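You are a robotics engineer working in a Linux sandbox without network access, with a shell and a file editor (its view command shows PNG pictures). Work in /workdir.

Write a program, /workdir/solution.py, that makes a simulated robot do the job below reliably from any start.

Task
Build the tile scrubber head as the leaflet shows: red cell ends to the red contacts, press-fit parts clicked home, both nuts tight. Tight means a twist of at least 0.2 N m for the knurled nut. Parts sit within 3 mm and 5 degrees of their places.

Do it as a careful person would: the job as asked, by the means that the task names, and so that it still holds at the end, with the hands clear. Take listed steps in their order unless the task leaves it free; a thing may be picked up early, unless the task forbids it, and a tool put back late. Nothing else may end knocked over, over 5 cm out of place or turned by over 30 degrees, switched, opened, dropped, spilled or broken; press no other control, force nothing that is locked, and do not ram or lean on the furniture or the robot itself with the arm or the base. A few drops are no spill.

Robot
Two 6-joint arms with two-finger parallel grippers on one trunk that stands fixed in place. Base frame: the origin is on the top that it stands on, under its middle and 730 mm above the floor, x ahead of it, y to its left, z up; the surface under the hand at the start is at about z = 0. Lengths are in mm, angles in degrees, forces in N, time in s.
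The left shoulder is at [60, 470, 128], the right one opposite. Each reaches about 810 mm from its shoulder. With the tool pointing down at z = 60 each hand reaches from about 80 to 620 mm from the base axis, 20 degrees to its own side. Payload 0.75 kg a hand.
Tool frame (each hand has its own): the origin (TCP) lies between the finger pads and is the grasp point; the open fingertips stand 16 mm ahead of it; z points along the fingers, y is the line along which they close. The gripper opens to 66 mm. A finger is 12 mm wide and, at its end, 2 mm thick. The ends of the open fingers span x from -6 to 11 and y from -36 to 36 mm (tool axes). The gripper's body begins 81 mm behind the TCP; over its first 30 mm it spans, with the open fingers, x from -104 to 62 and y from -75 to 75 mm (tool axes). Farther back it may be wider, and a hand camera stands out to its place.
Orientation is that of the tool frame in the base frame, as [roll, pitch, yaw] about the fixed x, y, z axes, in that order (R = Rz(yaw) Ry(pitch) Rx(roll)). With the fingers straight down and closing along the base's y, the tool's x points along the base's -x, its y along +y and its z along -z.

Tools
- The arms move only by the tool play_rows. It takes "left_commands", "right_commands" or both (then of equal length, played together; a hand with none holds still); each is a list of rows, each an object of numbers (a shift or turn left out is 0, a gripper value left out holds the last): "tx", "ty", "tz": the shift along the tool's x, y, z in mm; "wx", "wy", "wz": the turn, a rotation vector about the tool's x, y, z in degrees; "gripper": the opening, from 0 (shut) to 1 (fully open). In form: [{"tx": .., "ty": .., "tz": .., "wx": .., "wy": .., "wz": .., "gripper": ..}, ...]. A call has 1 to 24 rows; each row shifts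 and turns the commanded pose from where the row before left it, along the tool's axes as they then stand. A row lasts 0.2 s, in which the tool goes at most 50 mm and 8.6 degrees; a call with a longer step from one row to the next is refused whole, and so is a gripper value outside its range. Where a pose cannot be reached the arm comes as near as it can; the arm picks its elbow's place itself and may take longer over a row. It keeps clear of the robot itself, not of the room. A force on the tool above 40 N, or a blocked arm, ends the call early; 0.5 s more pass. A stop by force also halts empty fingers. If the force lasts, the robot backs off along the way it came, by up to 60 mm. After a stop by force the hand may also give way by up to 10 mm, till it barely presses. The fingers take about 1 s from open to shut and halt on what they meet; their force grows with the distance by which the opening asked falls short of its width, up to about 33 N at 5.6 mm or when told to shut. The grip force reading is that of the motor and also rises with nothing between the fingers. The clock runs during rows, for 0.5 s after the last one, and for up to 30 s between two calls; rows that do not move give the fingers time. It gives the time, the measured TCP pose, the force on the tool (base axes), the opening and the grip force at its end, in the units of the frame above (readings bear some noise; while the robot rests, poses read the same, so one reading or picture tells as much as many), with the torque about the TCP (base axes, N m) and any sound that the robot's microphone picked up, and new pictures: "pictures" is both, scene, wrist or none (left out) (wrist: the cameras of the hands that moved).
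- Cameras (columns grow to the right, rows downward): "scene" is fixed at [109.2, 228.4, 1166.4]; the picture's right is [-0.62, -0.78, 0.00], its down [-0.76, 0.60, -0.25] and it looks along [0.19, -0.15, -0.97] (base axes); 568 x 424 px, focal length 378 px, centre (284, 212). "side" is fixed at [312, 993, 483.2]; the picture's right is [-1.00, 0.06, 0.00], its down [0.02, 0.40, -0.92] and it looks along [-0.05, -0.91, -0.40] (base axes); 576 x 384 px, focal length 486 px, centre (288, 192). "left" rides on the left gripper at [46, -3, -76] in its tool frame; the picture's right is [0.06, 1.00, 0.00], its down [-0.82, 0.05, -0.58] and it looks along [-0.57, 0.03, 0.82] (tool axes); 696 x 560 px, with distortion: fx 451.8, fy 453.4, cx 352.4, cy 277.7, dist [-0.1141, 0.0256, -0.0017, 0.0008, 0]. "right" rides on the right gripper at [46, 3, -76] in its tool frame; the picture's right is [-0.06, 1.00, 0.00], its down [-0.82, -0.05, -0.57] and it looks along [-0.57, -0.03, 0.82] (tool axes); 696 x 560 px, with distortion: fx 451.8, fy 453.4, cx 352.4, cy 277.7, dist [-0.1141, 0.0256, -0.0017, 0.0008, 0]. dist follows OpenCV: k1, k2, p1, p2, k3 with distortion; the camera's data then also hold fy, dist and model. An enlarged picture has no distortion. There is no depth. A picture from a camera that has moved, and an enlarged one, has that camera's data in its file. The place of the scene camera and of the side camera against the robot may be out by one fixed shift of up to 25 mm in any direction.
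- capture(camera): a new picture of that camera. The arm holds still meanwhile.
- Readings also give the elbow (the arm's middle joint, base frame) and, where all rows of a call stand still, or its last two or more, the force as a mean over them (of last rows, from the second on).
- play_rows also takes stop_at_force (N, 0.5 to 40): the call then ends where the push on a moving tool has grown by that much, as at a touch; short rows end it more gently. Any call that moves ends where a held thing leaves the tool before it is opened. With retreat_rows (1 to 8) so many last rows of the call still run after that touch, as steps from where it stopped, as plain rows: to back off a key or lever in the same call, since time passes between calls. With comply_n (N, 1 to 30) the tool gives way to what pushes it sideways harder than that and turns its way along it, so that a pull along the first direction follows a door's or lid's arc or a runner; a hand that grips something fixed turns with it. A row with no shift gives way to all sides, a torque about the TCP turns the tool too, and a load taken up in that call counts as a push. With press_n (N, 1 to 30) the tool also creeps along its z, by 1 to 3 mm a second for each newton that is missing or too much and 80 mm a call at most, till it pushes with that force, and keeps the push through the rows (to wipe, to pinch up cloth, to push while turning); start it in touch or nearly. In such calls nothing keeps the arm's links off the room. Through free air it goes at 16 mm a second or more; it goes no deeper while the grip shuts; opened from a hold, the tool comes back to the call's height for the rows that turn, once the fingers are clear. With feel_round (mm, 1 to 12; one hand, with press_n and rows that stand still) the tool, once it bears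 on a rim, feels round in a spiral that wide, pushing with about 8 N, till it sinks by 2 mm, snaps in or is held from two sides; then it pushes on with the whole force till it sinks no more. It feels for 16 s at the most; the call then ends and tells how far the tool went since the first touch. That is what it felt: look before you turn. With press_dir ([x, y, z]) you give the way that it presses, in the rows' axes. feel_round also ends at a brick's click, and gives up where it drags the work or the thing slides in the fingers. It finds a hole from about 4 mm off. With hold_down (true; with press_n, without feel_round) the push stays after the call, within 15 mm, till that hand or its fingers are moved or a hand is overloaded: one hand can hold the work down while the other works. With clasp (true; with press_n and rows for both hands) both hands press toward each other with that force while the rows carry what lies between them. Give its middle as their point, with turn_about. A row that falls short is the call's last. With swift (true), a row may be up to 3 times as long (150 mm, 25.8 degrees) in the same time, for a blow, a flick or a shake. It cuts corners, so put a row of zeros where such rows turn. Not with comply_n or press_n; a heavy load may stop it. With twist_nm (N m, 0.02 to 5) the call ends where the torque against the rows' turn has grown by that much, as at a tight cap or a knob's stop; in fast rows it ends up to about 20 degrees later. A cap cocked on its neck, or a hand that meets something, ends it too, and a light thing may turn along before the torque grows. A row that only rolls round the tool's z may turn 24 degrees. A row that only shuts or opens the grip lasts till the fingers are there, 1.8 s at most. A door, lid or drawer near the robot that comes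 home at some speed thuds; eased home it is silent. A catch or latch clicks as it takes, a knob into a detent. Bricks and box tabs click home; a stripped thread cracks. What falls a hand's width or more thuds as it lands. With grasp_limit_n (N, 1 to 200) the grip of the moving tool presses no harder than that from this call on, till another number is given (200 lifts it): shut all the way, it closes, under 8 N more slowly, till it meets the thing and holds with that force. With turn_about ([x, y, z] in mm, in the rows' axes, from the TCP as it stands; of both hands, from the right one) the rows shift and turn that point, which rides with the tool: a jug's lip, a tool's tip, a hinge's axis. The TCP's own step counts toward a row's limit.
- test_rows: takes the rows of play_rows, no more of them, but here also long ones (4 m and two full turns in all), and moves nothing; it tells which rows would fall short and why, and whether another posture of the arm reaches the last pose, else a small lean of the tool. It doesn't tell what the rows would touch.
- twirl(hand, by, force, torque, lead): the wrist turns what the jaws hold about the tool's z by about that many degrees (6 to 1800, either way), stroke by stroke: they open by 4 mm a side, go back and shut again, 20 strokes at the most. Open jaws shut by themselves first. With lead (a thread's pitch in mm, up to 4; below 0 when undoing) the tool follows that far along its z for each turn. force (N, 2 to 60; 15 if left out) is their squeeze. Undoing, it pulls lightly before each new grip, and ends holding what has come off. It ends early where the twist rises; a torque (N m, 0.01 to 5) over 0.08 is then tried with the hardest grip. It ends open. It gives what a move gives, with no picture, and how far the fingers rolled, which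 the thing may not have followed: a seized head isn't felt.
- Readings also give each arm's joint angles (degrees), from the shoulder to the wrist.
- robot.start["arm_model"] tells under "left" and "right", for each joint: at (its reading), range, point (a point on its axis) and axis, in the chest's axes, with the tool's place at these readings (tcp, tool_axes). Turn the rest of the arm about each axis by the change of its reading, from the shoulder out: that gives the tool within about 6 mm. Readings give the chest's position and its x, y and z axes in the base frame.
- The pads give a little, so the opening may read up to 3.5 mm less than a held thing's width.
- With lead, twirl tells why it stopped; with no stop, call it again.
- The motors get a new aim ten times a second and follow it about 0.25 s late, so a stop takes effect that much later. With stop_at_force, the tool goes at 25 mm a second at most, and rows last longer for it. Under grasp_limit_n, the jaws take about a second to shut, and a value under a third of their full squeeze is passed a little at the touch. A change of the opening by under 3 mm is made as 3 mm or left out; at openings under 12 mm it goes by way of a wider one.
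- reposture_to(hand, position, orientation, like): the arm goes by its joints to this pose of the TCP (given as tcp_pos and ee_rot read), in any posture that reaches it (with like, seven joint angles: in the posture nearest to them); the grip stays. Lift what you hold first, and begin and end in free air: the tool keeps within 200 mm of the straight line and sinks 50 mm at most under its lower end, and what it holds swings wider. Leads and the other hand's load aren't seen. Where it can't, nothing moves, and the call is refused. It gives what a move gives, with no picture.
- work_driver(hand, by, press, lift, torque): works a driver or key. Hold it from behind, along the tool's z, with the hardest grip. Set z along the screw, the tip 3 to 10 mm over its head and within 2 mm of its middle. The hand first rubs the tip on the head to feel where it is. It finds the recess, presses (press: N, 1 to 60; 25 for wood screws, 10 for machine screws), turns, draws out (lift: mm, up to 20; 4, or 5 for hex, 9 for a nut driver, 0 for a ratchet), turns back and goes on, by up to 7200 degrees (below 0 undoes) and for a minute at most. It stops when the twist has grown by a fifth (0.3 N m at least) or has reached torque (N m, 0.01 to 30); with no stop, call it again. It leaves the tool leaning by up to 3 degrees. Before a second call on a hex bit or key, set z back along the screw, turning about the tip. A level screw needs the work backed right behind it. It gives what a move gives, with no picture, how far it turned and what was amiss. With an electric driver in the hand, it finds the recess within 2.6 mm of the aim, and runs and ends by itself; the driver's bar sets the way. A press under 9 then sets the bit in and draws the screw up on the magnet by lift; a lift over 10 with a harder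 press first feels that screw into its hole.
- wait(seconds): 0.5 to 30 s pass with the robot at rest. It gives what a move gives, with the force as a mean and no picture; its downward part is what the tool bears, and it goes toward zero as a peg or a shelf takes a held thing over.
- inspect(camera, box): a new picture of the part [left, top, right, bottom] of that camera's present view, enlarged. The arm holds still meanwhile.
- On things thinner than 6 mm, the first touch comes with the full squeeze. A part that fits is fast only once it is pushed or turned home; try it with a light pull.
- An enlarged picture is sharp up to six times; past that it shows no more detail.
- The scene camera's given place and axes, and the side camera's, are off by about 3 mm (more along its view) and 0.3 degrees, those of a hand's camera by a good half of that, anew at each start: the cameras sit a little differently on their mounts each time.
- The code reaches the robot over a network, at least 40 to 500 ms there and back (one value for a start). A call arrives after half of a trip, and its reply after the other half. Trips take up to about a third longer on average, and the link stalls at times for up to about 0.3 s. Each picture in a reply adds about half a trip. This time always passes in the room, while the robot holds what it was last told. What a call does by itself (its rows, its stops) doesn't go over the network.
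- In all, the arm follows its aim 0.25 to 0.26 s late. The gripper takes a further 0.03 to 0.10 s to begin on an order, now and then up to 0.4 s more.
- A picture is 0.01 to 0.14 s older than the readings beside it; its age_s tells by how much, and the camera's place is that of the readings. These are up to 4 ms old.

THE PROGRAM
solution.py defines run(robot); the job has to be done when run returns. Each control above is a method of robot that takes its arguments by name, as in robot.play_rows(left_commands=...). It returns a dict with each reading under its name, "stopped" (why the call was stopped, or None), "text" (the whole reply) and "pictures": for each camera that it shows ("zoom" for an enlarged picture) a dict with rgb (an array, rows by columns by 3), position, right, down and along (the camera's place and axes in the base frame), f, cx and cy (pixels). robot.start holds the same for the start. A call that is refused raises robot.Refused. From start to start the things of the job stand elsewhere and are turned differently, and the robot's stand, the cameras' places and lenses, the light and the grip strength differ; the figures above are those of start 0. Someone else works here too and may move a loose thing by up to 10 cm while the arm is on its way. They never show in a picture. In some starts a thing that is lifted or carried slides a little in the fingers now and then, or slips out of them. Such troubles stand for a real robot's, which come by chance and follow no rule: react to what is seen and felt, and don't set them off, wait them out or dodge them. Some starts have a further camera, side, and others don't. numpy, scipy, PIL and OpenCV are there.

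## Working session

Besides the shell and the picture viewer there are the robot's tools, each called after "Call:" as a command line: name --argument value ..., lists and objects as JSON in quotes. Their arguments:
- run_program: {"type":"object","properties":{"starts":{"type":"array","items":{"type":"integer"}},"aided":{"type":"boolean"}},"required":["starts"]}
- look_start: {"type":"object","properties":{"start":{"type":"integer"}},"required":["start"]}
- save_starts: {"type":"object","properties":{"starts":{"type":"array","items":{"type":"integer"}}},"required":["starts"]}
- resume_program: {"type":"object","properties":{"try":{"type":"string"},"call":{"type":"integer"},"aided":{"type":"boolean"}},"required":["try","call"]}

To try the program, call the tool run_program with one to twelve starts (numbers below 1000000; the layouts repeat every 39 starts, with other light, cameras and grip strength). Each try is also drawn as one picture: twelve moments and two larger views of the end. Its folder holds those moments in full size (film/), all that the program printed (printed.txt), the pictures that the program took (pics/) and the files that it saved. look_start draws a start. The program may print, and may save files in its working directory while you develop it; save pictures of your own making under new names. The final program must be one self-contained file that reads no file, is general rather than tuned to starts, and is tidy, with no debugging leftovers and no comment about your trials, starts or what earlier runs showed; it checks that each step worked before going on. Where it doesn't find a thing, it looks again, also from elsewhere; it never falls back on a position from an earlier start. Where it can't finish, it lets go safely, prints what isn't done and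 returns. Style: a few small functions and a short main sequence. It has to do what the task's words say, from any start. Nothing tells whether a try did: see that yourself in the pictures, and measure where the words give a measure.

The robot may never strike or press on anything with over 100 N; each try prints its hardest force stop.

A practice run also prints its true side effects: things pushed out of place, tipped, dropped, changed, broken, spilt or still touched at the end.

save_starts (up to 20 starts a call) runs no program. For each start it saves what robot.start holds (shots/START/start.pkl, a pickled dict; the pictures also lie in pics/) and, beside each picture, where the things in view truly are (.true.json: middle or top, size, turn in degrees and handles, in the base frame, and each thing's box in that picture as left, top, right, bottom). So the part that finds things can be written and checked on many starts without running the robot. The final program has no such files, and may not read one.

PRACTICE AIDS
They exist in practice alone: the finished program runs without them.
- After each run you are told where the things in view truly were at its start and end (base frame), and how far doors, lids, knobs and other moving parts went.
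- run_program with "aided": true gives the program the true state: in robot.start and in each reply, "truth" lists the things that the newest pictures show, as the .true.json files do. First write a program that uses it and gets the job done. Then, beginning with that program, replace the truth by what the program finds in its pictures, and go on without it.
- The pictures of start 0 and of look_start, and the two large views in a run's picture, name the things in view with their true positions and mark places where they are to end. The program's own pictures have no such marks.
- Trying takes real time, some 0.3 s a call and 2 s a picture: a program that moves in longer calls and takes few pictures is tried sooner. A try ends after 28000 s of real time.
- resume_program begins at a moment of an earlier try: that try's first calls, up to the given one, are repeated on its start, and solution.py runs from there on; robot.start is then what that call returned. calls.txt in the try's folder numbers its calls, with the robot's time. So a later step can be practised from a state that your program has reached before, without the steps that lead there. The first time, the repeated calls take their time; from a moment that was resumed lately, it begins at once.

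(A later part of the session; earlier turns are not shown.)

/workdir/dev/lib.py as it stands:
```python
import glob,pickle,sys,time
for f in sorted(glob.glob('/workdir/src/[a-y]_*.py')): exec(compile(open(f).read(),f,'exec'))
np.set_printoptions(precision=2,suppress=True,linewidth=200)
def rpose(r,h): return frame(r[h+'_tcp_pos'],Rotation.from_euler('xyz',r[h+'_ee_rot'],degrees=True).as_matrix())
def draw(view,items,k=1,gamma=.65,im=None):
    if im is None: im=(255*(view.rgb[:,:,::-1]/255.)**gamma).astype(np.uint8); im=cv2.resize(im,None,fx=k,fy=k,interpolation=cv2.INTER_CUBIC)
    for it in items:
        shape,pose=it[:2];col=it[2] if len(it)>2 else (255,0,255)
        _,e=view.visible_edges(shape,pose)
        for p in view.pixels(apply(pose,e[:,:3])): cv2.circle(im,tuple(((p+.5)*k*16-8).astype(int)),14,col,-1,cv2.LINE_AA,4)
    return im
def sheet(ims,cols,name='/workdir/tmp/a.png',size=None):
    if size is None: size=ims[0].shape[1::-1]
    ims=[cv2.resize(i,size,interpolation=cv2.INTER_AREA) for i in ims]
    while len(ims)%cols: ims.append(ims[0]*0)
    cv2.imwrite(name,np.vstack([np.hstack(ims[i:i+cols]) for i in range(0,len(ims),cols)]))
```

```bash
cd /workdir; cat src/h_bench.py src/e_find.py
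```

```text
# ---------------------------------------------------------------- the bench: what is where

def blocks(*boxes):
    shape = Shape()
    for corners in boxes:
        shape.solid(corners)
    return shape


BOARD = blocks(box((-160, 168.5), (-449, 449), (TABLE, 0)), *(box((k * 74, k * 85), (-103, 103), (0, 10)) for k in (-1, 1)),
               *(box((-58, 58), (k * 121, k * 131), (0, 10)) for k in (-1, 1)),
               *(box((-134, -110), (k * 60 - 34, k * 60 + 34), (0, 4.1)) for k in (-1, 1)))
BOARD.line((-150, 449.5, 0), (160, 449.5, 0)).line((-150, -449.5, 0), (160, -449.5, 0))
LEAFLET = blocks(box((168, 360), (-222, 222), [TABLE]) + box((253, 360), (-222, 222), [133]) + box([360], (-222, 222), [320]))
CLOTH = box((185, 360), (335, 530), (TABLE, 8))
FENCES = blocks(CLOTH, box((285, 360), (-700, 700), (TABLE, 900)), box((-520, 360), (-700, -603), (TABLE, 900)))
SURROUNDS = blocks(CLOTH, box((215, 330), (-700, 700), (TABLE, 0)), box((-400, 330), (-700, -598), (TABLE, 0)),
                   box((-400, 330), (602, 700), (TABLE - 1, TABLE)))
BOARD_POINTS = np.array(box(range(-150, 160, 20), range(-440, 450, 20), [0.0]))
BENCH_POINTS = np.array(box(range(-310, 211, 20), range(-600, 601, 20), [5.0]))
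KIN = [[PLATE], [RING], [DISC], [LOCK], [DRIVE], [CELL], [IDLER], [MODULE], [MOTOR], [NUT, FUSE, PINION]]  # alike in colour
OUTLOOKS = np.array([(0, 0, 0), (-100, 520, 0), (80, 500, 0), (90, 260, 0), (-150, 260, 0), (-200, 0, 0), (120, -20, 0), (-150, -260, 0),
                     (90, -260, 0), (80, -480, 0), (-100, -500, 0)], float)
STILL = np.zeros((6, 6))
SEEN = 0.42  # the share of its edges from which on a part counts as seen


def variance(shift, angle):
    return np.linalg.inv(firmness(shift, angle))


class Part:
    def __init__(self, kind, pose):
        self.kind, self.pose = kind, pose

    @property
    def middle(self):
        return apply(self.pose, self.kind.middle)

    @property
    def in_housing(self):
        return (np.abs(self.middle[:2]) < (73, 120)).all()


def pieces(parts):
    return [(part.kind.rough, part.pose) for part in parts]


def realigned(view, pose, shift):
    """The pose, swung about the camera till it has moved by that many pixels."""
    eye, swing = view.pose[:3, 3], turn(np.degrees(view.pose[:3, :3] @ [-shift[1], shift[0], 0] / view.focal[0]))
    return frame(eye + swing @ (pose[:3, 3] - eye), swing @ pose[:3, :3])


def enlarged(robot, scene, points, fineness=1.4):
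    """One picture of the part of the scene around these points, pieced together from enlargements."""
    zoom = min(6.0, fineness / scene.scale_at(points.mean(axis=0)))
    pixels = np.clip(scene.pixels(points), 0, scene.size - 1)
    low, high, tile = np.floor(pixels.min(axis=0)), pixels.max(axis=0) + 1, np.floor(scene.size / zoom)
    canvas = np.zeros((*np.ceil((high - low) * zoom).astype(int)[::-1], 3), np.uint8)
    centre = (scene.centre + 0.5 - low) * zoom
    for cell in np.unique((pixels - low) // (tile - 2), axis=0):
        corner = np.minimum(low + cell * (tile - 2), scene.size - tile)
        piece = robot.inspect(camera="scene", box=[*map(int, corner), *map(int, corner + tile)])["pictures"]["zoom"]
        k = zoom * scene.focal[0] / piece["f"]
        shift = centre - k * np.array([piece["cx"], piece["cy"]]) + 0.5 * (k - 1)
        cv2.warpAffine(piece["rgb"], np.c_[k * np.eye(2), shift], canvas.shape[1::-1], canvas, borderMode=cv2.BORDER_TRANSPARENT)
    return dict(rgb=canvas, f=zoom * scene.focal[0], cx=centre[0], cy=centre[1])


def rough_housing(scene):
    """The housing's place in the base frame, from the teal of its rim."""
    points = np.array(box(range(200, 600, 20), range(-400, 400, 20), [-TABLE]))
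    scene.board = scene.commonest_tone(points)
    spots = scene.on_plane(np.argwhere(scene.likeness(dict(teal=1)) > 0)[:, ::-1], RIM - TABLE - 10)
    for _ in range(2):
        near = (np.abs(points[:, None, :2] - spots[:, :2]) < (85, 132)).all(axis=2)
        best = points[near.sum(axis=1).argmax()]
        points = best + box(range(-40, 41, 4), range(-40, 41, 4), [0])
    inside = spots[(np.abs(spots[:, :2] - best[:2]) < (100, 150)).all(axis=1)]
    return frame((*np.percentile(inside[:, :2], (3, 97), axis=0).mean(axis=0), -TABLE))


def leaflet_place(view):
    """Where the leaflet stands behind the board: the lightest stretch of its width."""
    places = np.arange(-450, 451, 5)
    lightness = view.tones_at(np.array([[(x, y, 0) for x in range(174, 200)] for y in places]))[..., 0].max(axis=1)
    return frame((0, places[42 + np.convolve(lightness, np.ones(85), "valid").argmax()], 0))


def red_ends(view):
    """For each cell holder, the side (along y) of its red contact."""
    contacts = np.array([[[(x + dx, y + end * 35.2, DECK + 16.6) for dx in range(-5, 6)] for end in (-1, 1)] for x, y in CRADLES])
    return 2 * view.tones_at(contacts)[..., 1].mean(axis=2).argmax(axis=1) - 1


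def identify(view, kinds, wanted, floor, around, ignored, phantoms):
    """Those of the wanted parts (kinds alike in colour) that a view shows; a look that proved false before counts for less."""
    spots, on_table = [], lambda point: -310 < point[0] < 210 and abs(point[1]) < 600
    for kind in filter(wanted.count, kinds):
        for fit in locate(view, kind, floor, on_table, around, ignored, len(wanted) + 3):
            middle = apply(fit.pose, kind.middle)
            fit.merit -= 0.3 * (fit.score < SEEN) + 0.4 * sum(part.kind is kind and norm(part.middle - middle) < 25 for part in phantoms)
            spot = next((spot for place, spot in spots if norm(place[:2] - middle[:2]) < 1.2 * min(kind.radius, 45)), None)
            if spot is None:
                spots.append((middle, {kind: fit}))
            else:
                spot.setdefault(kind, fit)
    merits = np.array([[spot[kind].merit if kind in spot else 0 for _, spot in spots] for kind in wanted])
    pairs = zip(*linear_sum_assignment(np.maximum(merits, 0.7), maximize=True))
    return [Part(wanted[row], spots[column][1][wanted[row]].pose) for row, column in pairs if merits[row, column] > 0.7]


def heading_to(arm, point):
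    """The turn about the vertical that points from the arm's shoulder to a point."""
    return rz(math.degrees(math.atan2(*(point + arm.origin - shoulder(arm.hand))[1::-1])))


class Bench:
    """The arms, the housing with what is fitted to it, and the loose parts."""

    def __init__(self, robot):
        self.robot, self.arms = robot, [Arm(robot, hand) for hand in SIDE]
        self.seats, self.loose, self.phantoms, self.tones = [], [], [], {}
        self.busy = self.origin = self.leaflet = self.scene = self.scene_pose = self.first_tones = None
        self.last_setback = np.zeros(3)

    @property
    def fitted(self):
        return [seat.part for seat in self.seats if seat.part]

    def assembly(self, without=None):
        return Group([(HOUSING, np.eye(4)), *((part.kind.core, part.pose) for part in self.fitted if part is not without)])

    def floor(self, parts=None):
        """What a loose part can lie on, or all that is fixed together with these parts."""
        parts = [part for part in self.loose if part.kind is PLATE] if parts is None else parts
        return Terrain([(BOARD, np.eye(4)), *self.assembly().pieces, *pieces(parts)])

    def grounds(self, without=None):
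        """For each arm, all that it has to clear."""
        common = Terrain([(FENCES, np.eye(4)), self.leaflet], self.floor([part for part in self.loose if part is not without]))
        grounds = {}
        for arm in self.arms:
            at = shoulder(arm.hand)[:2]
            robot = Shape().turned([(42, 0, 0), (42, 900, 0)]).turned([(100, 0, 0), (100, 22, 0), (70, 22, 0), (70, 175, 0)], at)
            robot.solid(box((-200, 100), (arm.side * 110, arm.side * 700), (0, 600)))
            grounds[arm] = Ground(Terrain([(robot, frame(-self.origin))], common))
        return grounds

    def use(self, arm):
        """Parks the other arm, or both. A stop upsets the aims of both arms, so after one both start afresh from there."""
        astray = any(each.astray for each in self.arms)
        if self.busy and (astray or self.busy is not arm):
            self.busy.travel(self.grounds()[self.busy].roomy, PARK, look=False)
        for each in self.arms * astray:
            each.reposture(PARK)
        self.busy = arm

    # -- the scene camera

    def scene_view(self, points):
        return View(enlarged(self.robot, self.scene, points), self.scene_pose, board=self.tones.get("scene"))

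    def find_housing(self):
        """Sets the world's origin at the housing and lists its seats; gives a view of the whole bench."""
        picture = self.robot.capture(camera="scene")["pictures"]["scene"]
        self.scene_pose = inv(rough_housing(View(picture))) @ camera_pose(picture)
        self.scene = View(picture, self.scene_pose)
        view = self.scene_view(BENCH_POINTS)
        starts = [frame(view.on_plane(view.pixels(np.zeros(3)) + shift, 0)[0]) for _, shift in best_shifts(view, HOUSING, np.eye(4), 60, 3, 3)]
        stiffness = firmness(25, (0.3, 0.3, 3))
        fit = max((refine(view, HOUSING, start, start, stiffness, (6, 4, 3, 2, 2, 2)) for start in starts), key=lambda fit: fit.score)
        if fit.score < 0.35:
            raise Setback("the housing is not to be seen")
        both = Group([(HOUSING, np.eye(4)), (BOARD, np.eye(4))])
        self.scene_pose = view.pose = inv(refine(view, both, fit.pose, fit.pose, stiffness, (12, 8, 6, 4, 3, 2, 2)).pose) @ view.pose
        self.origin = np.r_[(camera_pose(picture) @ inv(view.pose))[:2, 3], -TABLE]
        for arm in self.arms:
            arm.origin = self.origin
        self.first_tones, view.board = view.tones, self.tones.setdefault("scene", view.commonest_tone(BOARD_POINTS))
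        self.leaflet, self.seats = (LEAFLET, leaflet_place(view)), leaflet_steps(red_ends(view))
        return view

    def survey(self):
        """Parks the arms and finds anew all loose parts, but for those known to lie in the housing."""
        self.use(None)
        view, place = self.scene_view(BENCH_POINTS) if self.seats else self.find_housing(), np.eye(4)
        fit = refine(view, self.assembly(), place, place, firmness((1.5, 1.5, 0.1), (0.02, 0.02, 0.5)), (4, 3, 2, 2))
        if fit.score > 0.35:
            self.scene_pose = view.pose = inv(fit.pose) @ view.pose
        stand = Shape().turned([(125, 0, 0), (125, 70, 0)])
        stands = [(stand, frame(shoulder(hand) * (1, 1, 0) - self.origin)) for hand in SIDE]
        changed = cv2.dilate(np.uint8(norm(cv2.blur(view.tones - self.first_tones, (7, 7))) > 0.25), np.ones((11, 11))) > 0
        self.loose = [part for part in self.loose if part.in_housing]
        self.spot_parts(view, KIN, 10 * UP, view.covered([*stands, (SURROUNDS, place), self.leaflet]) | view.covered([(HOUSING, place)]) & ~changed)

    def watch(self, arm):
        """Learns where the arm truly is from its load in the scene camera's picture."""
        kind, pose = arm.load.kind, arm.tool() @ arm.hold
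        view = self.scene_view(apply(pose, 1.15 * kind.corners))
        view.screens = [(Shape().turned([(50, -400, 0), (50, 0, 0)]), arm.tool(), 0)]
        stiffness = np.linalg.inv(arm.doubt(pose) + variance(0.3, 0.2))
        starts = [pose, *(realigned(view, pose, shift) for _, shift in best_shifts(view, kind.shape, pose, 12, 2, 2))]
        fit = max((refine(view, kind.shape, start, pose, stiffness, (5, 3, 2, 2)) for start in starts), key=lambda fit: fit.evidence)
        if fit.score < 0.25:
            raise Setback("the scene camera does not show the part in the hand")
        arm.learn(Fit(pose, information=fit.information), fit.pose, STILL)

    def missing(self, kinds):
        have = collections.Counter(part.kind for part in self.loose + self.fitted)
        return list((collections.Counter(seat.kind for seat in self.seats if seat.kind in kinds) - have).elements())

    def spot_parts(self, view, groups, around, ignored):
        """Adds those missing parts of these groups that the view shows outside the ignored pixels."""
        for kinds in filter(self.missing, groups):
            floor, tray = self.floor(), PLATE.rough if "grey" in kinds[0].colours else BUSHES
            taken = view.covered((tray if part.kind is PLATE else part.kind.rough, part.pose) for part in self.loose + self.fitted)
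            for part in identify(view, kinds, self.missing(kinds), floor, around, ignored | taken, self.phantoms):
                flat = resting(part.kind, part.pose, floor)
                if flat is None:
                    part.pose = grounded(view, part.kind, part.pose[None], floor)[0]
                else:
                    flat, level = posed(part.kind, part.middle, flat[None, :3, :3]), apply(flat, part.kind.corners)[:, 2].min()
                    part.pose = grounded(view, part.kind, flat, level=level)[0]
                self.loose.append(part)

    # -- the hands' cameras

    def hand_view(self, arm):
        view = View(arm.picture(), arm.tool() @ arm.mount, arm.fingers(), self.tones.get(arm.hand))
        if arm.load:
            view.screens.append((arm.load.kind.rough, arm.tool() @ arm.hold, 2.5))
        return view

    def register(self, arm, view, without=None):
        """Learns where the arm truly is from the assembly in its picture; False if that is not to be seen."""
        assembly, place = self.assembly(without), np.eye(4)
        stiffness = np.linalg.inv(arm.doubt(place))
        fit = refine(view, assembly, place, place, stiffness, (10, 6, 4, 3, 2))
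        for reach in (24, 72):
            if fit.score < 0.55:
                starts = [realigned(view, place, shift) for _, shift in best_shifts(view, assembly, place, reach, 4, 3)]
                fits = [refine(view, assembly, start, place, stiffness, (16, 12, 8, 8, 5, 3, 2)) for start in starts]
                fit = max([fit, *fits], key=lambda fit: fit.evidence - 3 * gap(place, fit.pose) @ stiffness @ gap(place, fit.pose))
        if fit.score < 0.4 or fit.evidence < 15:
            return False
        before = arm.tool()
        arm.learn(fit, place, STILL)
        view.move(arm.tool() @ inv(before))
        return True

    def calibrate(self, arm):
        """Shows the housing to a hand's camera from several sides."""
        self.use(arm)
        ground, seen = self.grounds()[arm], 0
        for x, y, tilt, lean, spin in ((-50, 70, 15, 0, 0), (-10, 60, 15, 20, 70), (-50, 40, 15, -20, -70), (-70, 90, 10, 0, 20)):
            point = np.array([x, -arm.side * y, 170])
            arm.travel(ground.roomy, arm.solve(frame(point, heading_to(arm, point) @ rx(lean) @ ry(180 - tilt) @ rz(spin))), OPEN)
            view = self.hand_view(arm)
            if self.register(arm, view):
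                self.tones.setdefault(arm.hand, view.commonest_tone(BOARD_POINTS))
                seen += 1
            if seen == 3:
                return
        if not seen:
            raise Setback(f"the {arm.hand} hand does not see the housing")

    def overlook(self, point, distance):
        """Points a hand's camera at a place from that far above, or as near to it as a hand can get; gives the arm."""
        options = []
        for (arm, ground), share in itertools.product(self.grounds().items(), (1, 0.8, 0.5)):
            cameras = [frame(share * point, heading_to(arm, share * point) @ ry(180 - tilt) @ rz(90)) for tilt in range(-10, 50, 5)]
            tools = np.array(cameras) @ frame(-distance * UP) @ inv(arm.mount)
            costs = posture_costs(arm, tools) + 5 * tools[:, 2, :3] @ arm.mount[:3, 2] + 99 * (arm.margin(ground.roomy, tools, OPEN) < 20)
            options.append((costs.min() + (arm is not self.busy) + 60 * (1 - share), arm, ground, tools[costs.argmin()]))
        cost, arm, ground, tool = min(options, key=lambda option: option[0])
        if cost > 70:
            raise Setback("no hand can look at the place")
        self.use(arm)
        arm.travel(ground.roomy, arm.solve(tool), OPEN)
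        return arm

    def find(self, kind):
        """Sees to it that the loose parts of this kind are known, if need be by looking all over the bench."""
        kinds = next(kinds for kinds in KIN if kind in kinds)
        if self.busy and (kind is PLATE or self.missing([kind])):
            self.survey()
        for point in [self.last_setback, *OUTLOOKS]:
            if self.missing([kind]):
                view = self.hand_view(self.overlook(point, 280))
                self.loose = [part for part in self.loose if not (part.kind in kinds and view.shows(part.middle[None], 110)[0])]
                self.spot_parts(view, [kinds], apply(view.pose, 280 * UP), False)
        if not any(part.kind is kind for part in self.loose):
            raise Setback("the part is nowhere to be seen")

    def sight(self, arm, part, thorough):
        """Measures a loose part anew with a hand's camera; False if it is not there."""
        kind, view = part.kind, self.hand_view(arm)
        others = [other for other in self.loose if other is not part]
        floor, like = self.floor([other for other in others if other.kind is PLATE]), view.likeness(kind.colours)
        if part.in_housing:
            self.register(arm, view)
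            view.screens.append((self.assembly(), np.eye(4), -0.3))
        fits = [track(view, kind, like, part.pose[None], 12 if thorough else 6, firmness(3, 3))]
        best = lambda: max(fits, key=lambda fit: fit.merit + (fit.score > SEEN))
        if thorough:
            fits.append(recognise(view, kind, like, part.middle, floor))
        if thorough and best().score < 0.55:
            fits.append(recognise(view, kind, like, part.middle, floor, track))
        if thorough and best().score < SEEN:
            kindred = [other for other in others + self.fitted if any(kind in kinds and other.kind in kinds for kinds in KIN)]
            fits += locate(view, kind, floor, lambda point: norm(point - part.middle) < 130, part.middle, view.covered(pieces(kindred)))
        if best().score < SEEN:
            return False
        part.pose = best().pose
        flat = None if part.in_housing else resting(kind, part.pose, floor)
        if flat is not None:
            spread = variance((10, 10, 0.4), (0.3, 0.3, 10))
            part.pose = arm.learn(refine(view, kind.shape, part.pose, flat, np.linalg.inv(arm.doubt(flat) + spread), (3, 2)), flat, spread)
        return True
# ---------------------------------------------------------------- heights, and finding parts

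class Terrain:
    """The height of everything over the table, on a grid of millimetres."""
    CORNER, CELLS = np.array([-520, -700]), np.array([880, 1400])

    def __init__(self, pieces, under=None):
        self.heights = np.full(self.CELLS, TABLE, np.float32) if under is None else under.heights.copy()
        for shape, pose in pieces:
            planes, starts = shape.planes
            for solid, faces in zip(shape.solids, np.split(planes, starts[1:])):
                normals = faces[:, :3] @ pose[:3, :3].T
                self.raise_to(apply(pose, solid), normals, faces[:, 3] - normals @ pose[:3, 3])

    def raise_to(self, corners, normals, offsets):
        low, high = self.cells(corners.min(axis=0)), self.cells(corners.max(axis=0)) + 1
        x, y = np.ogrid[low[0]:high[0], low[1]:high[1]]
        top, bottom = np.full(high - low, np.inf), np.full(high - low, -np.inf)
        for (a, b, c), offset in zip(normals, offsets):
            z = -(a * (x + self.CORNER[0]) + b * (y + self.CORNER[1]) + offset) / (c if abs(c) > 1e-4 else 1e-4)
            top, bottom = (np.minimum(top, z), bottom) if c > -1e-4 else (top, np.maximum(bottom, z))
        patch = self.heights[low[0]:high[0], low[1]:high[1]]
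        np.maximum(patch, top, out=patch, where=top >= bottom, casting="unsafe")

    def cells(self, points):
        return np.clip(points[..., :2] - self.CORNER + 0.5, 0, self.CELLS - 1).astype(np.int32)

    def grown(self, margin):
        wider = Terrain([], self)
        wider.heights = cv2.dilate(self.heights, cv2.getStructuringElement(cv2.MORPH_ELLIPSE, (2 * margin + 1,) * 2))
        return wider

    def clearance(self, points):
        """The least height over the terrain in each set of points."""
        cells = self.cells(points)
        return (points[..., 2] - self.heights[cells[..., 0], cells[..., 1]]).min(axis=-1)

    def levels(self, point, radius):
        """The heights that are common round a point, the commonest first."""
        cells = self.cells(point + np.vstack([circle(radius * share, 0, (0, 0), 12) for share in (0.3, 0.7, 1.0)]))
        return [level for level, count in collections.Counter(self.heights[tuple(cells.T)].round()).most_common(3) if count > 1]


def grounded(view, kind, poses, terrain=None, level=0.0):
    """The poses, slid along the line of sight till the part touches the terrain, or else the level."""
    poses = poses.copy()
    corners = kind.corners @ poses[:, :3, :3].swapaxes(1, 2)
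    sight = poses[:, :3, 3] + poses[:, :3, :3] @ kind.middle - view.pose[:3, 3]
    for _ in range(2):
        points = corners + poses[:, None, :3, 3]
        height = np.clip(terrain.clearance(points) if terrain else points[..., 2].min(axis=1) - level, -40, 40)
        poses[:, :3, 3] -= sight * (height / np.minimum(sight[:, 2], -0.3 * norm(sight)))[:, None]
    return poses


def support(kind, pose, terrain):
    """The height of the terrain under a part's core."""
    middle = apply(pose, kind.middle)
    return -float(terrain.clearance((middle + 0.7 * (apply(pose, kind.skin) - middle)) * (1, 1, 0)))


def matched(kind, pose, like):
    """The same placing of a part, spun about its axis till it is most like another pose."""
    local = pose[:3, :3].T @ like[:3, :3]
    spin = math.degrees(math.atan2(local[1, 0] - local[0, 1], local[0, 0] + local[1, 1]))
    return pose @ frame(rotation=rz(180 * round(spin / 180) if kind.boxy else spin))


def posed(kind, middle, rotations):
    poses = np.tile(np.eye(4), (len(rotations), 1, 1))
    poses[:, :3, :3], poses[:, :3, 3] = rotations, middle - rotations @ kind.middle
    return poses


def cover(view, kind, like, poses, reach):
    """Shifts each pose by up to reach (mm) to where its outline best covers the part's colours; gives covers and poses."""
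    middle = apply(poses[0], kind.middle)
    scale, inner = view.scale_at(middle), 24
    outer = inner + math.ceil(16 * reach / kind.radius)
    half = round(outer / 16 * kind.radius * scale)
    zoom, centre = outer / half, view.pixels(middle).round()
    crop = cv2.warpAffine(like, np.c_[np.eye(2), half - centre], (2 * half, 2 * half), flags=cv2.INTER_NEAREST)
    patch = cv2.resize(crop, (2 * outer, 2 * outer), interpolation=cv2.INTER_AREA)
    outlines = [(view.pixels(solid @ poses[:, :3, :3].swapaxes(1, 2) + poses[:, None, :3, 3]) - centre + 0.5) * zoom + inner - 0.5
                for solid in kind.rough.solids]
    covers, poses = np.zeros(len(poses)), poses.copy()
    for index, pose in enumerate(poses):
        template = np.zeros((2 * inner, 2 * inner), np.float32)
        for outline in outlines:
            fill(template, outline[index], 1)
        _, best, _, place = cv2.minMaxLoc(cv2.matchTemplate(patch, template, cv2.TM_CCORR))
        covers[index] = best / (math.pi * 16 ** 2)
        pose[:3, 3] += view.pose[:3, :2] @ (np.array(place) + inner - outer) / zoom / scale
    return covers, poses


def polish(view, kind, pose, stiffness):
    """The fit of a part's full shape, teeth and all, from a pose that is nearly right."""
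    if kind is CELL:
        pose = max(pose, kind.flipped(pose), key=lambda way: view.colour_at(apply(way, RED_END), "red"))
    reaches = np.maximum(view.scale_at(pose[:3, 3]) * np.array([1.2, 0.8, 0.6, 0.5, 0.4]), 2)
    starts = [pose @ frame(rotation=rz(90 * k / kind.teeth)) for k in range(4)] if kind.teeth else [pose]
    best = max((refine(view, kind.shape, start, start, stiffness, reaches[:2]) for start in starts), key=lambda fit: fit.evidence)
    return refine(view, kind.shape, best.pose, best.pose, stiffness, reaches[2:])


def rated(view, kind, like, fits):
    """The fits, the best first; their merit joins what the edges and the colours tell."""
    covers, _ = cover(view, kind, like, np.array([fit.pose for fit in fits]), 1.0)
    for fit, share in zip(fits, covers):
        fit.merit = fit.evidence / (2 * math.pi * kind.radius) + share + fit.score
    return sorted(fits, key=lambda fit: -fit.merit)


def track(view, kind, like, poses, reach, stiffness, tries=3):
    """The best fit of a part within reach (mm) of one of these poses, led by its edges."""
    scale = view.scale_at(apply(poses[0], kind.middle))
    stride, count = 2 + (scale > 2) + (reach * scale > 45), math.ceil(tries / len(poses))
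    places = [(score, shifted(pose, view.pose[:3, :2] @ shift / scale))
              for pose in poses for score, shift in best_shifts(view, kind.rough, pose, int(reach * scale), stride, count)]
    starts = [poses[0], *(pose for _, pose in sorted(places, key=lambda place: -place[0])[:tries])]
    reaches, unlike = np.maximum(min(kind.radius, 30) * scale * np.array([0.16, 0.11, 0.08]), 2.5), []
    for fit in rated(view, kind, like, [refine(view, kind.rough, pose, pose, stiffness, reaches) for pose in starts]):
        if all(norm(gap(other, matched(kind, fit.pose, other)) / (2, 2, 4, 8, 8, 8)) > 1 for other in unlike):
            unlike.append(fit.pose)
    return rated(view, kind, like, [polish(view, kind, pose, stiffness) for pose in unlike[:5]])[0]


def search(view, kind, like, poses, reach, stiffness, tries):
    """The best fit of a part within reach (mm) of one of these poses, led first by its colours."""
    covers, poses = cover(view, kind, like, poses, reach)
    return track(view, kind, like, poses[np.argsort(-covers)[:8 * tries]], 2 + 0.12 * kind.radius, stiffness, tries)


def seeds(view, kind, like, scale):
    """Pixels where the part's colours gather in a sharp spot of its size, the clearest first."""
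    step = max(1, int(kind.radius * scale / 6))
    own, sharp = (cv2.resize(layer, None, fx=1 / step, fy=1 / step, interpolation=cv2.INTER_AREA) for layer in (like.clip(0), view.sharp))
    sigma = 0.45 * kind.radius * scale / step
    spots = cv2.GaussianBlur(own, (0, 0), sigma) - cv2.GaussianBlur(own, (0, 0), 2.2 * sigma)
    y, x = np.nonzero((spots == cv2.dilate(spots, np.ones((5, 5)))) & (spots > 0.08))
    clearness = spots * np.minimum(cv2.GaussianBlur(sharp, (0, 0), 1.5 * sigma) * kind.radius * scale, 3)
    return (np.c_[x, y][np.argsort(-clearness[y, x])] + 0.5) * step - 0.5


def recognise(view, kind, like, point, terrain, method=search):
    """The best fit of a loose part at a point: in one of its rests, unless it clearly leans."""
    def fit_of(rotations, tilt, tries, handicap, **ground):
        poses = grounded(view, kind, posed(kind, point, rotations), **ground)
        fit = method(view, kind, like, poses, 0.5 * kind.radius, firmness((6, 6, 3), (tilt, tilt, 10)), tries)
        lowest = apply(fit.pose, kind.corners)
        astray = lowest[:, 2].min() - ground["level"] if "level" in ground else terrain.clearance(lowest)
        fit.merit -= handicap + 0.05 * max(0, abs(astray) - 4 - 0.01 * view.pose[2, 3])
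        fit.merit -= 0.35 * ("level" in ground and abs(support(kind, fit.pose, terrain) - ground["level"]) > 2)
        return fit

    levels = terrain.levels(point, kind.radius + 6)
    fits = [fit_of(kind.headings(rest, min(15, 600 / kind.radius)), 0.4, 4, 0.07 * (index > 0), level=level)
            for index, rest in enumerate(kind.rests) for level in levels]
    if kind.radius < 100:
        fits.append(fit_of(kind.attitudes, 10, 14, 0.12 if len(levels) > 1 else 0.35, terrain=terrain))
    return max(fits, key=lambda fit: fit.merit)


def locate(view, kind, terrain, wanted, around, ignored, most=3):
    """Fits of a loose part at those spots of its colours, outside the ignored pixels, for which wanted(point) holds; the best first."""
    like, fits = np.where(ignored, np.float32(-1), view.likeness(kind.colours)), []
    spots = seeds(view, kind, like, view.scale_at(around))
    for point in filter(wanted, view.on_plane(spots, around[2]) if len(spots) else []):
        explained = any(fit.merit > 0.9 and norm(apply(fit.pose, kind.middle) - point) < 1.1 * kind.radius for fit in fits)
        if len(fits) < most and not explained:
            fits.append(recognise(view, kind, like, point, terrain))
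    return sorted(fits, key=lambda fit: -fit.merit)


def resting(kind, pose, terrain):
    """The pose as it is if the part lies flat in one of its rests, or None if it leans."""
    up, middle = pose[2, :3], apply(pose, kind.middle)
    for rest in kind.rests:
        across = rest[2, :2] * np.sign(rest[2, :2] @ up[:2]) if kind.boxy else unit(up[:2]) * norm(rest[2, :2])
        own = np.r_[across, rest[2, 2]]
        if own @ up > math.cos(math.radians(1.5 + 60 / kind.radius)):
            flat = posed(kind, middle, (turn(np.degrees(np.cross(pose[:3, :3] @ own, UP))) @ pose[:3, :3])[None])[0]
            drop = support(kind, flat, terrain) - apply(flat, kind.corners)[:, 2].min()
            return shifted(flat, drop * UP) if abs(drop) < 7 else None
```

```bash
cd /workdir; cat dev/hooks.py; cat dev/ev.py | head -120
```

```text
# ======== development hooks
import pickle,time,traceback
np.set_printoptions(precision=1,suppress=True,linewidth=200)
WALL=[];CALLS=[];EVENTS=[];LINES=[];NOW=[0.0];BENCH=[None];SCENES=[]
def say(*a): LINES.append('%4d %6.1f '%(len(CALLS),NOW[0])+' '.join(str(x) for x in a))
class Rec:
    def __init__(s,r): s.r=r;s.start=r.start;s.Refused=r.Refused
    def __getattr__(s,name):
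        def call(**k):
            try: r=getattr(s.r,name)(**k)
            except s.Refused as e: say('REFUSED',name,str(e)[:300]);raise
            NOW[0]=r.get('time',NOW[0]);WALL.append(time.time())
            rec={a:b for a,b in r.items() if a!='pictures'};rec['pictures']={c:{a:b for a,b in p.items() if a!='rgb'} for c,p in (r.get('pictures') or {}).items()}
            CALLS.append((name,k,rec))
            if r.get('stopped'): say('STOPPED',r['stopped'][:90])
            if 'out of reach' in r['text']: say('REACH')
            if r.get('heard'): say('HEARD',r['heard'])
            return r
        return call
def wrap(owner,name,after=None,before=None):
    f=owner[name] if isinstance(owner,dict) else getattr(owner,name)
    def g(*a,**k):
        c=before(*a,**k) if before else None
        try: r=f(*a,**k)
        except Exception as e:
            if not getattr(e,'said',0):
                say('SETBACK in',name,str(e)[:90]);e.said=1
                if not isinstance(e,Setback): say('ERROR',traceback.format_exc()[-900:])
            raise
        if after: after(r,c,*a,**k)
        return r
    if isinstance(owner,dict): owner[name]=g
    else: setattr(owner,name,g)
G=globals();LASTFIT=[None];LASTVIEW=[None]
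def ev(tag,arm,view,items,**k):
    EVENTS.append(dict(tag=tag,call=view.call,hand=arm.hand,pose=view.pose.copy(),tool=arm.tool(),width=arm.width,board=view.board,items=[(n,p.copy()) for n,p in items],
      fitted=[(p.kind.name,p.pose.copy()) for p in BENCH[0].fitted],errors=arm.errors.copy(),spread=arm.spread.copy(),joints=arm.joints,origin=arm.origin,**k))
def _hv(v,c,b,a): v.call=len(CALLS);LASTVIEW[0]=v
wrap(Bench,'hand_view',_hv)
def _sv(v,c,b,points):
    cv2.imwrite('scene_%d.png'%len(CALLS),v.rgb[:,:,::-1]);SCENES.append(dict(call=len(CALLS),f=v.focal[0],cx=v.centre[0]+.5,cy=v.centre[1]+.5,pose=v.pose.copy(),board=v.board))
wrap(Bench,'scene_view',_sv)
wrap(Arm,'learn',lambda r,c,a,fit,*x:LASTFIT.__setitem__(0,fit))
def _reg(r,c,b,a,v,w=None): say('  register',r,'s%.2f e%.0f'%(LASTFIT[0].score,LASTFIT[0].evidence) if r else '',gap(c,a.tool()));ev('register',a,v,[],ok=r,prior=c,load=a.load and (a.load.kind.name,a.tool()@a.hold))
wrap(Bench,'register',_reg,lambda b,a,v,w=None:a.tool())
FITS=[];REFS=[]
for n in ('track','recognise'): wrap(G,n,lambda r,c,*a,**k:FITS.append(r))
wrap(G,'polish',lambda r,c,*a,**k:REFS.append(r))
REF=[];wrap(G,'refine',lambda r,c,*a,**k:(REF.append(r),REF.__delitem__(slice(0,-4))))
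def _watch(r,c,b,a):
    f=max(REF[-3:],key=lambda f:f.evidence);say('  watch s%.2f e%.0f'%(f.score,f.evidence),gap(c,a.tool()@a.hold));SCENES[-1].update(prior=c,fit=f.pose,tool=a.tool())
wrap(Bench,'watch',_watch,lambda b,a:a.tool()@a.hold)
def _sight(r,c,b,a,p,thorough):
    f=max(FITS,key=lambda f:f.merit+(f.score>SEEN));say('  sight',p.kind.name,r,'T' if thorough else '','m%.2f s%.2f'%(f.merit,f.score),'tilt %.0f'%tilt_of(p.pose),p.middle,'moved',p.middle-apply(c[0],p.kind.middle),'turned %.0f'%(tilt_of(p.pose)-tilt_of(c[0])),'arm',gap(c[1],a.tool()))
    ev('sight',a,LASTVIEW[0],[(p.kind.name,p.pose)],ok=r,prior=c[0],thorough=thorough,loose=[(q.kind.name,q.pose.copy()) for q in b.loose if q is not p])
wrap(Bench,'sight',_sight,lambda b,a,p,thorough:(p.pose.copy(),a.tool(),FITS.clear()))
def _hold(f,c,a,v,*x):
    P=a.tool()@a.hold;say('  hold s%.2f e%.0f'%(f.score,f.evidence),'slid',gap(c,a.hold),'at',P[:3,3],'ax',P[:2,2]*57.3,'F',np.array(a.reply.get(a.hand+'_contact_force')),'w%.1f'%a.width)
    ev('hold',a,v,[(a.load.kind.name,P)],prior=a.tool()@c,score=f.score)
wrap(G,'check_hold',_hold,lambda a,*x:a.hold.copy())
wrap(G,'check_way_round',lambda r,c,a,v:len(a.load.kind.rests)>1 and say('  flipped e%.0f'%REFS[-1].evidence,'FLIP' if c[:3,2]@a.hold[:3,2]<0 else ''),lambda a,v:a.hold.copy())
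wrap(G,'approach',lambda r,c,b,p,route:say(' grip',r[0].hand,'w%.0f tooltilt %.0f'%(r[2],180-tilt_of(r[1])),'q',r[0].solve(r[1]).round()))
wrap(Route,'place',lambda r,c,route,a:say(' place','SEAT' if r[1] else 'STAGE tilt %.0f'%tilt_of(r[0]),'tooltilt %.0f'%(180-tilt_of(r[0]@inv(a.hold))),'q',a.solve(r[0]@inv(a.hold)).round()))
wrap(Arm,'stroke',lambda r,c,a,goal,point=(0,0,TIP),*x,**k:say('  stroke from',c,'to',apply(a.tool()-goal,point),gap(goal,a.tool())[3:]),lambda a,goal,point=(0,0,TIP),*x,**k:apply(a.tool()-goal,point))
wrap(Arm,'dip',lambda r,c,a,depth,push,*x:say('  dip %.1f push %d'%(depth,push),'went',a.tool()[:3,3]-c),lambda a,*x:a.tool()[:3,3])
wrap(Arm,'let_go',lambda r,c,a,o,rise:say('  let go',o and round(o),'w%.1f'%a.width))
wrap(Arm,'roll',lambda r,c,a,angle,*x,**k:say('  roll %.0f'%angle,np.array(x),'J6 %.1f'%a.joints[5],'tip',apply(a.tool(),(0,0,TIP)),'w%.1f'%a.width,'M',a.reply.get(a.hand+'_moment'),'F',a.reply.get(a.hand+'_contact_force'),a.reply.get(a.hand+'_finger_force')))
wrap(G,'wiggle',lambda r,c,*x:say('  wiggle'))
wrap(G,'line_up',lambda r,c,*x:say(' lined up h %.1f'%r))
wrap(G,'measure',lambda r,c,*x:say('  off',r))
wrap(Arm,'set_fingers',lambda r,c,a,o:say('  fingers %.0f -> %.1f'%(o,a.width),'tip',apply(a.tool(),(PAD,0,TIP))))
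def _seen(p,c,b,a,seat,*x):
    f=max(REFS,key=lambda f:f.evidence);say('  SEEN' if p else '  UNSEEN','s%.2f e%.0f'%(f.score,f.evidence),gap(seat.pose,matched(seat.kind,f.pose,seat.pose)));ev('seated',a,LASTVIEW[0],[(seat.kind.name,f.pose)],seat=seat.pose)
wrap(G,'seen_at',_seen,lambda *a:REFS.clear())
wrap(G,'fit_part',None,lambda b,seat:say('PART',b.seats.index(seat),seat.kind.name,'cpu %.0f'%time.process_time()))
def _survey(r,c,b):
    say('survey origin',b.origin,'missing',[k.name for g in KIN for k in b.missing(g)],'inside',[p.kind.name for p in b.loose if p.in_housing],'scene moved',c is not None and gap(np.eye(4),c@inv(b.scene_pose)))
    SCENES[-1].update(pose=b.scene_pose,loose=[(p.kind.name,p.pose.copy()) for p in b.loose],fitted=[(p.kind.name,p.pose.copy()) for p in b.fitted])
wrap(Bench,'survey',_survey,lambda b:b.scene_pose)
wrap(Bench,'overlook',lambda r,c,b,p,d:say('overlook',p,d,r.hand))
for n in ('pick','set_down','put_back','recover','enter','press_home','insert','bring','screw_down','run_down','nut_height','withdraw'): wrap(G,n)
wrap(Bench,'calibrate');wrap(Bench,'find')
def _init(r,c,b,robot): BENCH[0]=b
wrap(Bench,'__init__',_init)
_persist=persist;START=[None]
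def dump():
    open('trace.txt','w').write('\n'.join(LINES)+'\n')
def persist(bench,step,*d,**k):
    if step is fit_part and PLAN.get(START[0]) is not None and bench.seats.index(d[0]) not in PLAN[START[0]]: return True
    ok=_persist(bench,step,*d,tries=TRIES);dump()
    if not ok: say('GAVE UP')
    if not ok and step is fit_part and KEEP_GOING and bench.seats.index(d[0]) not in (8,9,10):
        return _persist(bench,lambda b:recover(b,False),tries=2)
    return ok
_run=run
def run(robot):
    key=np.r_[robot.start['left_tcp_pos'],robot.start['right_tcp_pos'],robot.start['pictures']['scene']['position']]
    START[0]=next((s for s,k in KEYS.items() if norm(key-k)<.3),None)
    try: _run(Rec(robot))
    except Exception: say(traceback.format_exc());print(traceback.format_exc()[-600:])
    finally:
        say('END cpu %.0f wall %.0f'%(time.process_time(),WALL[-1]-WALL[0]),[a.lags.round(2).tolist() for a in BENCH[0].arms]);dump()
        pickle.dump(dict(wall=WALL,calls=CALLS,events=EVENTS,scenes=SCENES,truth=robot.start.get('truth'),mounts={a.hand:a.mount for a in BENCH[0].arms}),open('log.pkl','wb'))
exec(open('/workdir/dev/lib.py').read())
import json
KINDS={k.name:k for g in KIN for k in g}
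class Run:
    def __init__(s,name):
        s.dir='/workdir/runs/%s_start%s'%tuple(name.split(':'));L=pickle.load(open(s.dir+'/log.pkl','rb'));s.__dict__.update(L)
    def pic(s,call,cam):
        p=dict(s.calls[call-1][2]['pictures'][cam]);k=sum(cam in c[2]['pictures'] for c in s.calls[:call-1])
        f=sorted((int(f.split('/')[-1].split('_')[0]),f) for f in glob.glob('%s/pics/*_%s.png'%(s.dir,cam)) if '/000_' not in f)[k][1];p['rgb']=cv2.imread(f)[:,:,::-1].copy();return p
    def view(s,e):
        scr=[(sh,e['tool']@frame((0,k*e['width']/2,0)),1.2) for sh,k in zip(FINGERS,(-1,1))]
        v=View(s.pic(e['call'],e['hand']),e['tool']@s.mounts[e['hand']] if e['tag']!='sight' else e['pose'],scr,e['board']);return v
    def assembly(s,e): return Group([(HOUSING,np.eye(4))]+[(KINDS[n].rough,p) for n,p in e['fitted']])
    def true_origin(s):
        c=[t for t in s.truth if t['name']=='battery cell'][0]['centre'];return np.array([round((c[0]+123-45)/50)*50+45,round((c[1]-60-5)/50)*50+5,17.])
    def true(s,e,name,near):
        T=[t for t in s.calls[e['call']-1][2].get('truth',[]) if t['name']==name]
        if not T: return None
        t=dict(min(T,key=lambda t:norm(np.array(t['centre'])-s.true_origin()-near)));t['at']=np.array(t['centre'])-s.true_origin();return t
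def crop(v,im,point,half,k):
    x,y=(v.pixels(point)*k).astype(int);h=int(half*k);im=np.pad(im,((2000,2000),(2000,2000),(0,0)));x,y=np.clip([x,y],-1000,2400)+2000
    return im[y-h:y+h,x-h:x+h].copy()
def show(specs,cols=4,size=400,tags=('sight','hold','seated'),full=False):
    ims=[]
    for spec in specs:
        name,calls=spec.rsplit(':',1);R=Run(name)
        for c in map(int,calls.split(',')):
            E=[e for e in R.events if e['call']==c and e['tag'] in tags] or [e for e in R.events if e['call']==c]
            e=E[-1];v=R.view(e);items=[(KINDS[n].shape,p) for n,p in e['items']]
            im=draw(v,items+([(R.assembly(e),np.eye(4),(0,255,0))] if e['tag']!='sight' and full else []),k=2)
            if items and not full:
                K=KINDS[e['items'][0][0]];m=apply(items[0][1],K.middle);im=crop(v,im,m,min(280,1.7*K.radius*v.scale_at(m)),2)
            im=cv2.resize(im,(size,size if not full else size*560//696),interpolation=cv2.INTER_AREA);cv2.putText(im,'%s:%d %s'%(name,c,e['tag']),(4,14),0,.5,(255,255,255));ims.append(im)
    sheet(ims,cols)
if __name__=='__main__':
    a=[x for x in sys.argv[1:] if x!='full'];show(a,*((3,620) if 'full' in sys.argv else (5,360)),full='full' in sys.argv)
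```

```bash
cd /workdir; grep -nE "PART|SETBACK|STOPPED|HEARD|SEEN|watch|flipped|REACH|ERROR|survey|GAVE|overlook" runs/013_start1/trace.txt | cut -c1-170 | head -70
```

```text
1:  15    5.5 survey origin [395.4 -41.7  17. ] missing [] inside [] scene moved False
8:  25   74.0 PART 8 drive gear cpu 29
15:  33   98.6   flipped e-14 
46:  41  118.6   SEEN s0.57 e90 [-0.5 -0.1 -0.3  0.2 -0.6 -0. ]
47:  41  118.6 PART 9 drive gear cpu 32
57:  52  142.8   flipped e-25 
77:  58  162.1   SEEN s0.70 e76 [-0.2  0.3  0.4 -0.1 -0.2  0. ]
78:  58  162.1 PART 10 sole plate cpu 35
79:  72  168.9 survey origin [395.4 -41.7  17. ] missing [] inside [] scene moved [-0.4  0.8 -0.   0.  -0.  -0. ]
87:  80  209.6 STOPPED stopped in row 5 (left hand): the held thing left the tool; the commanded pose is now the 
88:  80  209.6 SETBACK in line_up the part slipped out of the fingers
90:  97  221.4 survey origin [395.4 -41.7  17. ] missing [] inside [] scene moved [-0. -0. -0.  0. -0. -0.]
91:  97  221.4 PART 10 sole plate cpu 81
92:  99  251.8 overlook [ 0.   0.  92.3] 190 right
94:  99  251.8   SEEN s0.45 e176 [ 0.3 -0.1 -2.8  0.1  0.7  0.3]
95:  99  251.8 PART 12 knurled nut cpu 81
102: 105  263.7   flipped e30 
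114: 108  273.1   SEEN s0.71 e69 [ 0.4 -0.4  2.7 -0.7  0.7 -0. ]
116: 110  281.1   SEEN s0.76 e64 [-0.4  0.   0.3 -0.2  0.7 -0. ]
121: 113  293.5   SEEN s0.69 e64 [-0.   1.  -0.  -1.   0.8  0. ]
125: 115  302.3   SEEN s0.73 e71 [-0.2  0.4 -0.6 -0.1  0.9  0. ]
129: 117  311.5   SEEN s0.73 e68 [-0.3  0.1 -1.5  0.4  1.2 -0. ]
133: 119  321.0   SEEN s0.74 e66 [0.5 0.1 1.1 0.  1.3 0. ]
137: 121  330.5   SEEN s0.73 e70 [ 0.3  0.8 -2.4 -0.4  1.3  0. ]
141: 123  339.6   SEEN s0.76 e70 [ 0.1  0.5 -3.4 -0.1  1.2  0. ]
145: 125  349.3   SEEN s0.73 e68 [ 0.3  0.6 -4.  -0.   1.2  0. ]
146: 126  353.1 STOPPED stopped in row 7 (right hand): the torque grew by the amount asked; the commanded pose is 
150: 127  355.9   UNSEEN s0.29 e2 [ 0.1  0.1 -1.9 -0.6 -0.1  0. ]
151: 127  355.9 SETBACK in nut_height the nut is not on its stud
153: 144  368.3 survey origin [395.4 -41.7  17. ] missing [] inside ['knurled nut'] scene moved [ 0.7  0.3 -0.  -0.   0.   0.1]
154: 144  368.3 PART 12 knurled nut cpu 113
155: 146  399.2 overlook [56.  0. 76.] 190 right
157: 146  399.2   SEEN s0.68 e70 [ 0.  -0.2 -2.2 -0.1  1.2 -0. ]
159: 147  405.3   UNSEEN s0.31 e6 [-0.   0.4 -4.7 -1.9  0.3 -0. ]
160: 147  405.3 SETBACK in nut_height the nut is not on its stud
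162: 161  413.3 survey origin [395.4 -41.7  17. ] missing [] inside ['knurled nut'] scene moved [ 0.3 -0.1  0.   0.  -0.  -0.1]
163: 161  413.3 PART 12 knurled nut cpu 144
164: 163  450.6 overlook [56.  0. 76.] 190 right
166: 163  450.6   SEEN s0.69 e72 [-0.  -0.2 -2.2  0.2  1.4  0. ]
168: 164  456.8   SEEN s0.76 e63 [ 0.1  0.2 -3.6 -0.3  0.9 -0. ]
173: 169  467.7 STOPPED stopped in row 6 (right hand): the torque grew by the amount asked; the commanded pose is 
177: 170  470.5   SEEN s0.76 e66 [-0.1  0.1 -1.4  0.8 -0.2 -0. ]
179: 174  482.6   UNSEEN s0.29 e2 [-0.3  0.4 -5.7 -0.8  0.3  0. ]
180: 174  482.6 SETBACK in nut_height the nut is not on its stud
181: 174  482.6 GAVE UP
183: 188  490.7 survey origin [395.4 -41.7  17. ] missing [] inside ['knurled nut'] scene moved [-0.  -1.4  0.   0.  -0.   0.1]
184: 188  490.7 PART 13 driving disc cpu 175
209: 201  551.6   UNSEEN s0.20 e-23 [-0.2  0.1  2.3  1.3 -0.8  0. ]
210: 201  551.6 SETBACK in insert the part did not stay in its seat
212: 215  559.5 survey origin [395.4 -41.7  17. ] missing [] inside ['knurled nut', 'driving disc'] scene moved [-0.1 -0.  -0.  -0.  -0.  -0. ]
213: 215  559.5 PART 13 driving disc cpu 197
214: 217  588.3 overlook [ 0.  60.  92.3] 190 left
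216: 217  588.3   UNSEEN s0.16 e-59 [-0.1  0.2 -0.2 -1.4 -0.7  0. ]
240: 229  624.8   UNSEEN s0.16 e-29 [ 0.5 -0.1  0.9 -1.1 -0.6  0. ]
241: 229  624.8 SETBACK in insert the part did not stay in its seat
243: 243  632.2 survey origin [395.4 -41.7  17. ] missing [] inside ['knurled nut', 'driving disc'] scene moved [-0.1  0.1  0.  -0.  -0.   0. ]
244: 243  632.2 PART 13 driving disc cpu 223
245: 245  661.7 overlook [ 0.  60.  92.3] 190 left
247: 245  661.7   UNSEEN s0.19 e-28 [ 0.1  0.4 -0.8 -3.5 -1.4  0. ]
279: 258  692.1   UNSEEN s0.14 e-40 [ 0.2 -0.  20.4  0.5  0.3  0. ]
280: 258  692.1 SETBACK in insert the part did not stay in its seat
281: 258  692.1 GAVE UP
283: 273  702.6 survey origin [395.4 -41.7  17. ] missing [] inside ['knurled nut', 'driving disc'] scene moved [-0.1  0.1 -0.  -0.  -0.   0. ]
284: 273  702.6 PART 15 brush ring cpu 251
314: 287  764.1   UNSEEN s0.31 e8 [-0.1  0.2 -1.8 -0.3  0.8  0. ]
315: 287  764.1 SETBACK in insert the part did not stay in its seat
317: 301  771.8 survey origin [395.4 -41.7  17. ] missing [] inside ['knurled nut', 'driving disc', 'brush ring'] scene moved [ 0.1 -0.1  0.  -0.  -0.   0. ]
318: 301  771.8 PART 15 brush ring cpu 274
319: 303  799.6 overlook [ 0.  60.  81.7] 190 left
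321: 303  799.6   UNSEEN s0.23 e-31 [ 0.1  0.1 -0.1 -0.1 -0.2  0. ]
```

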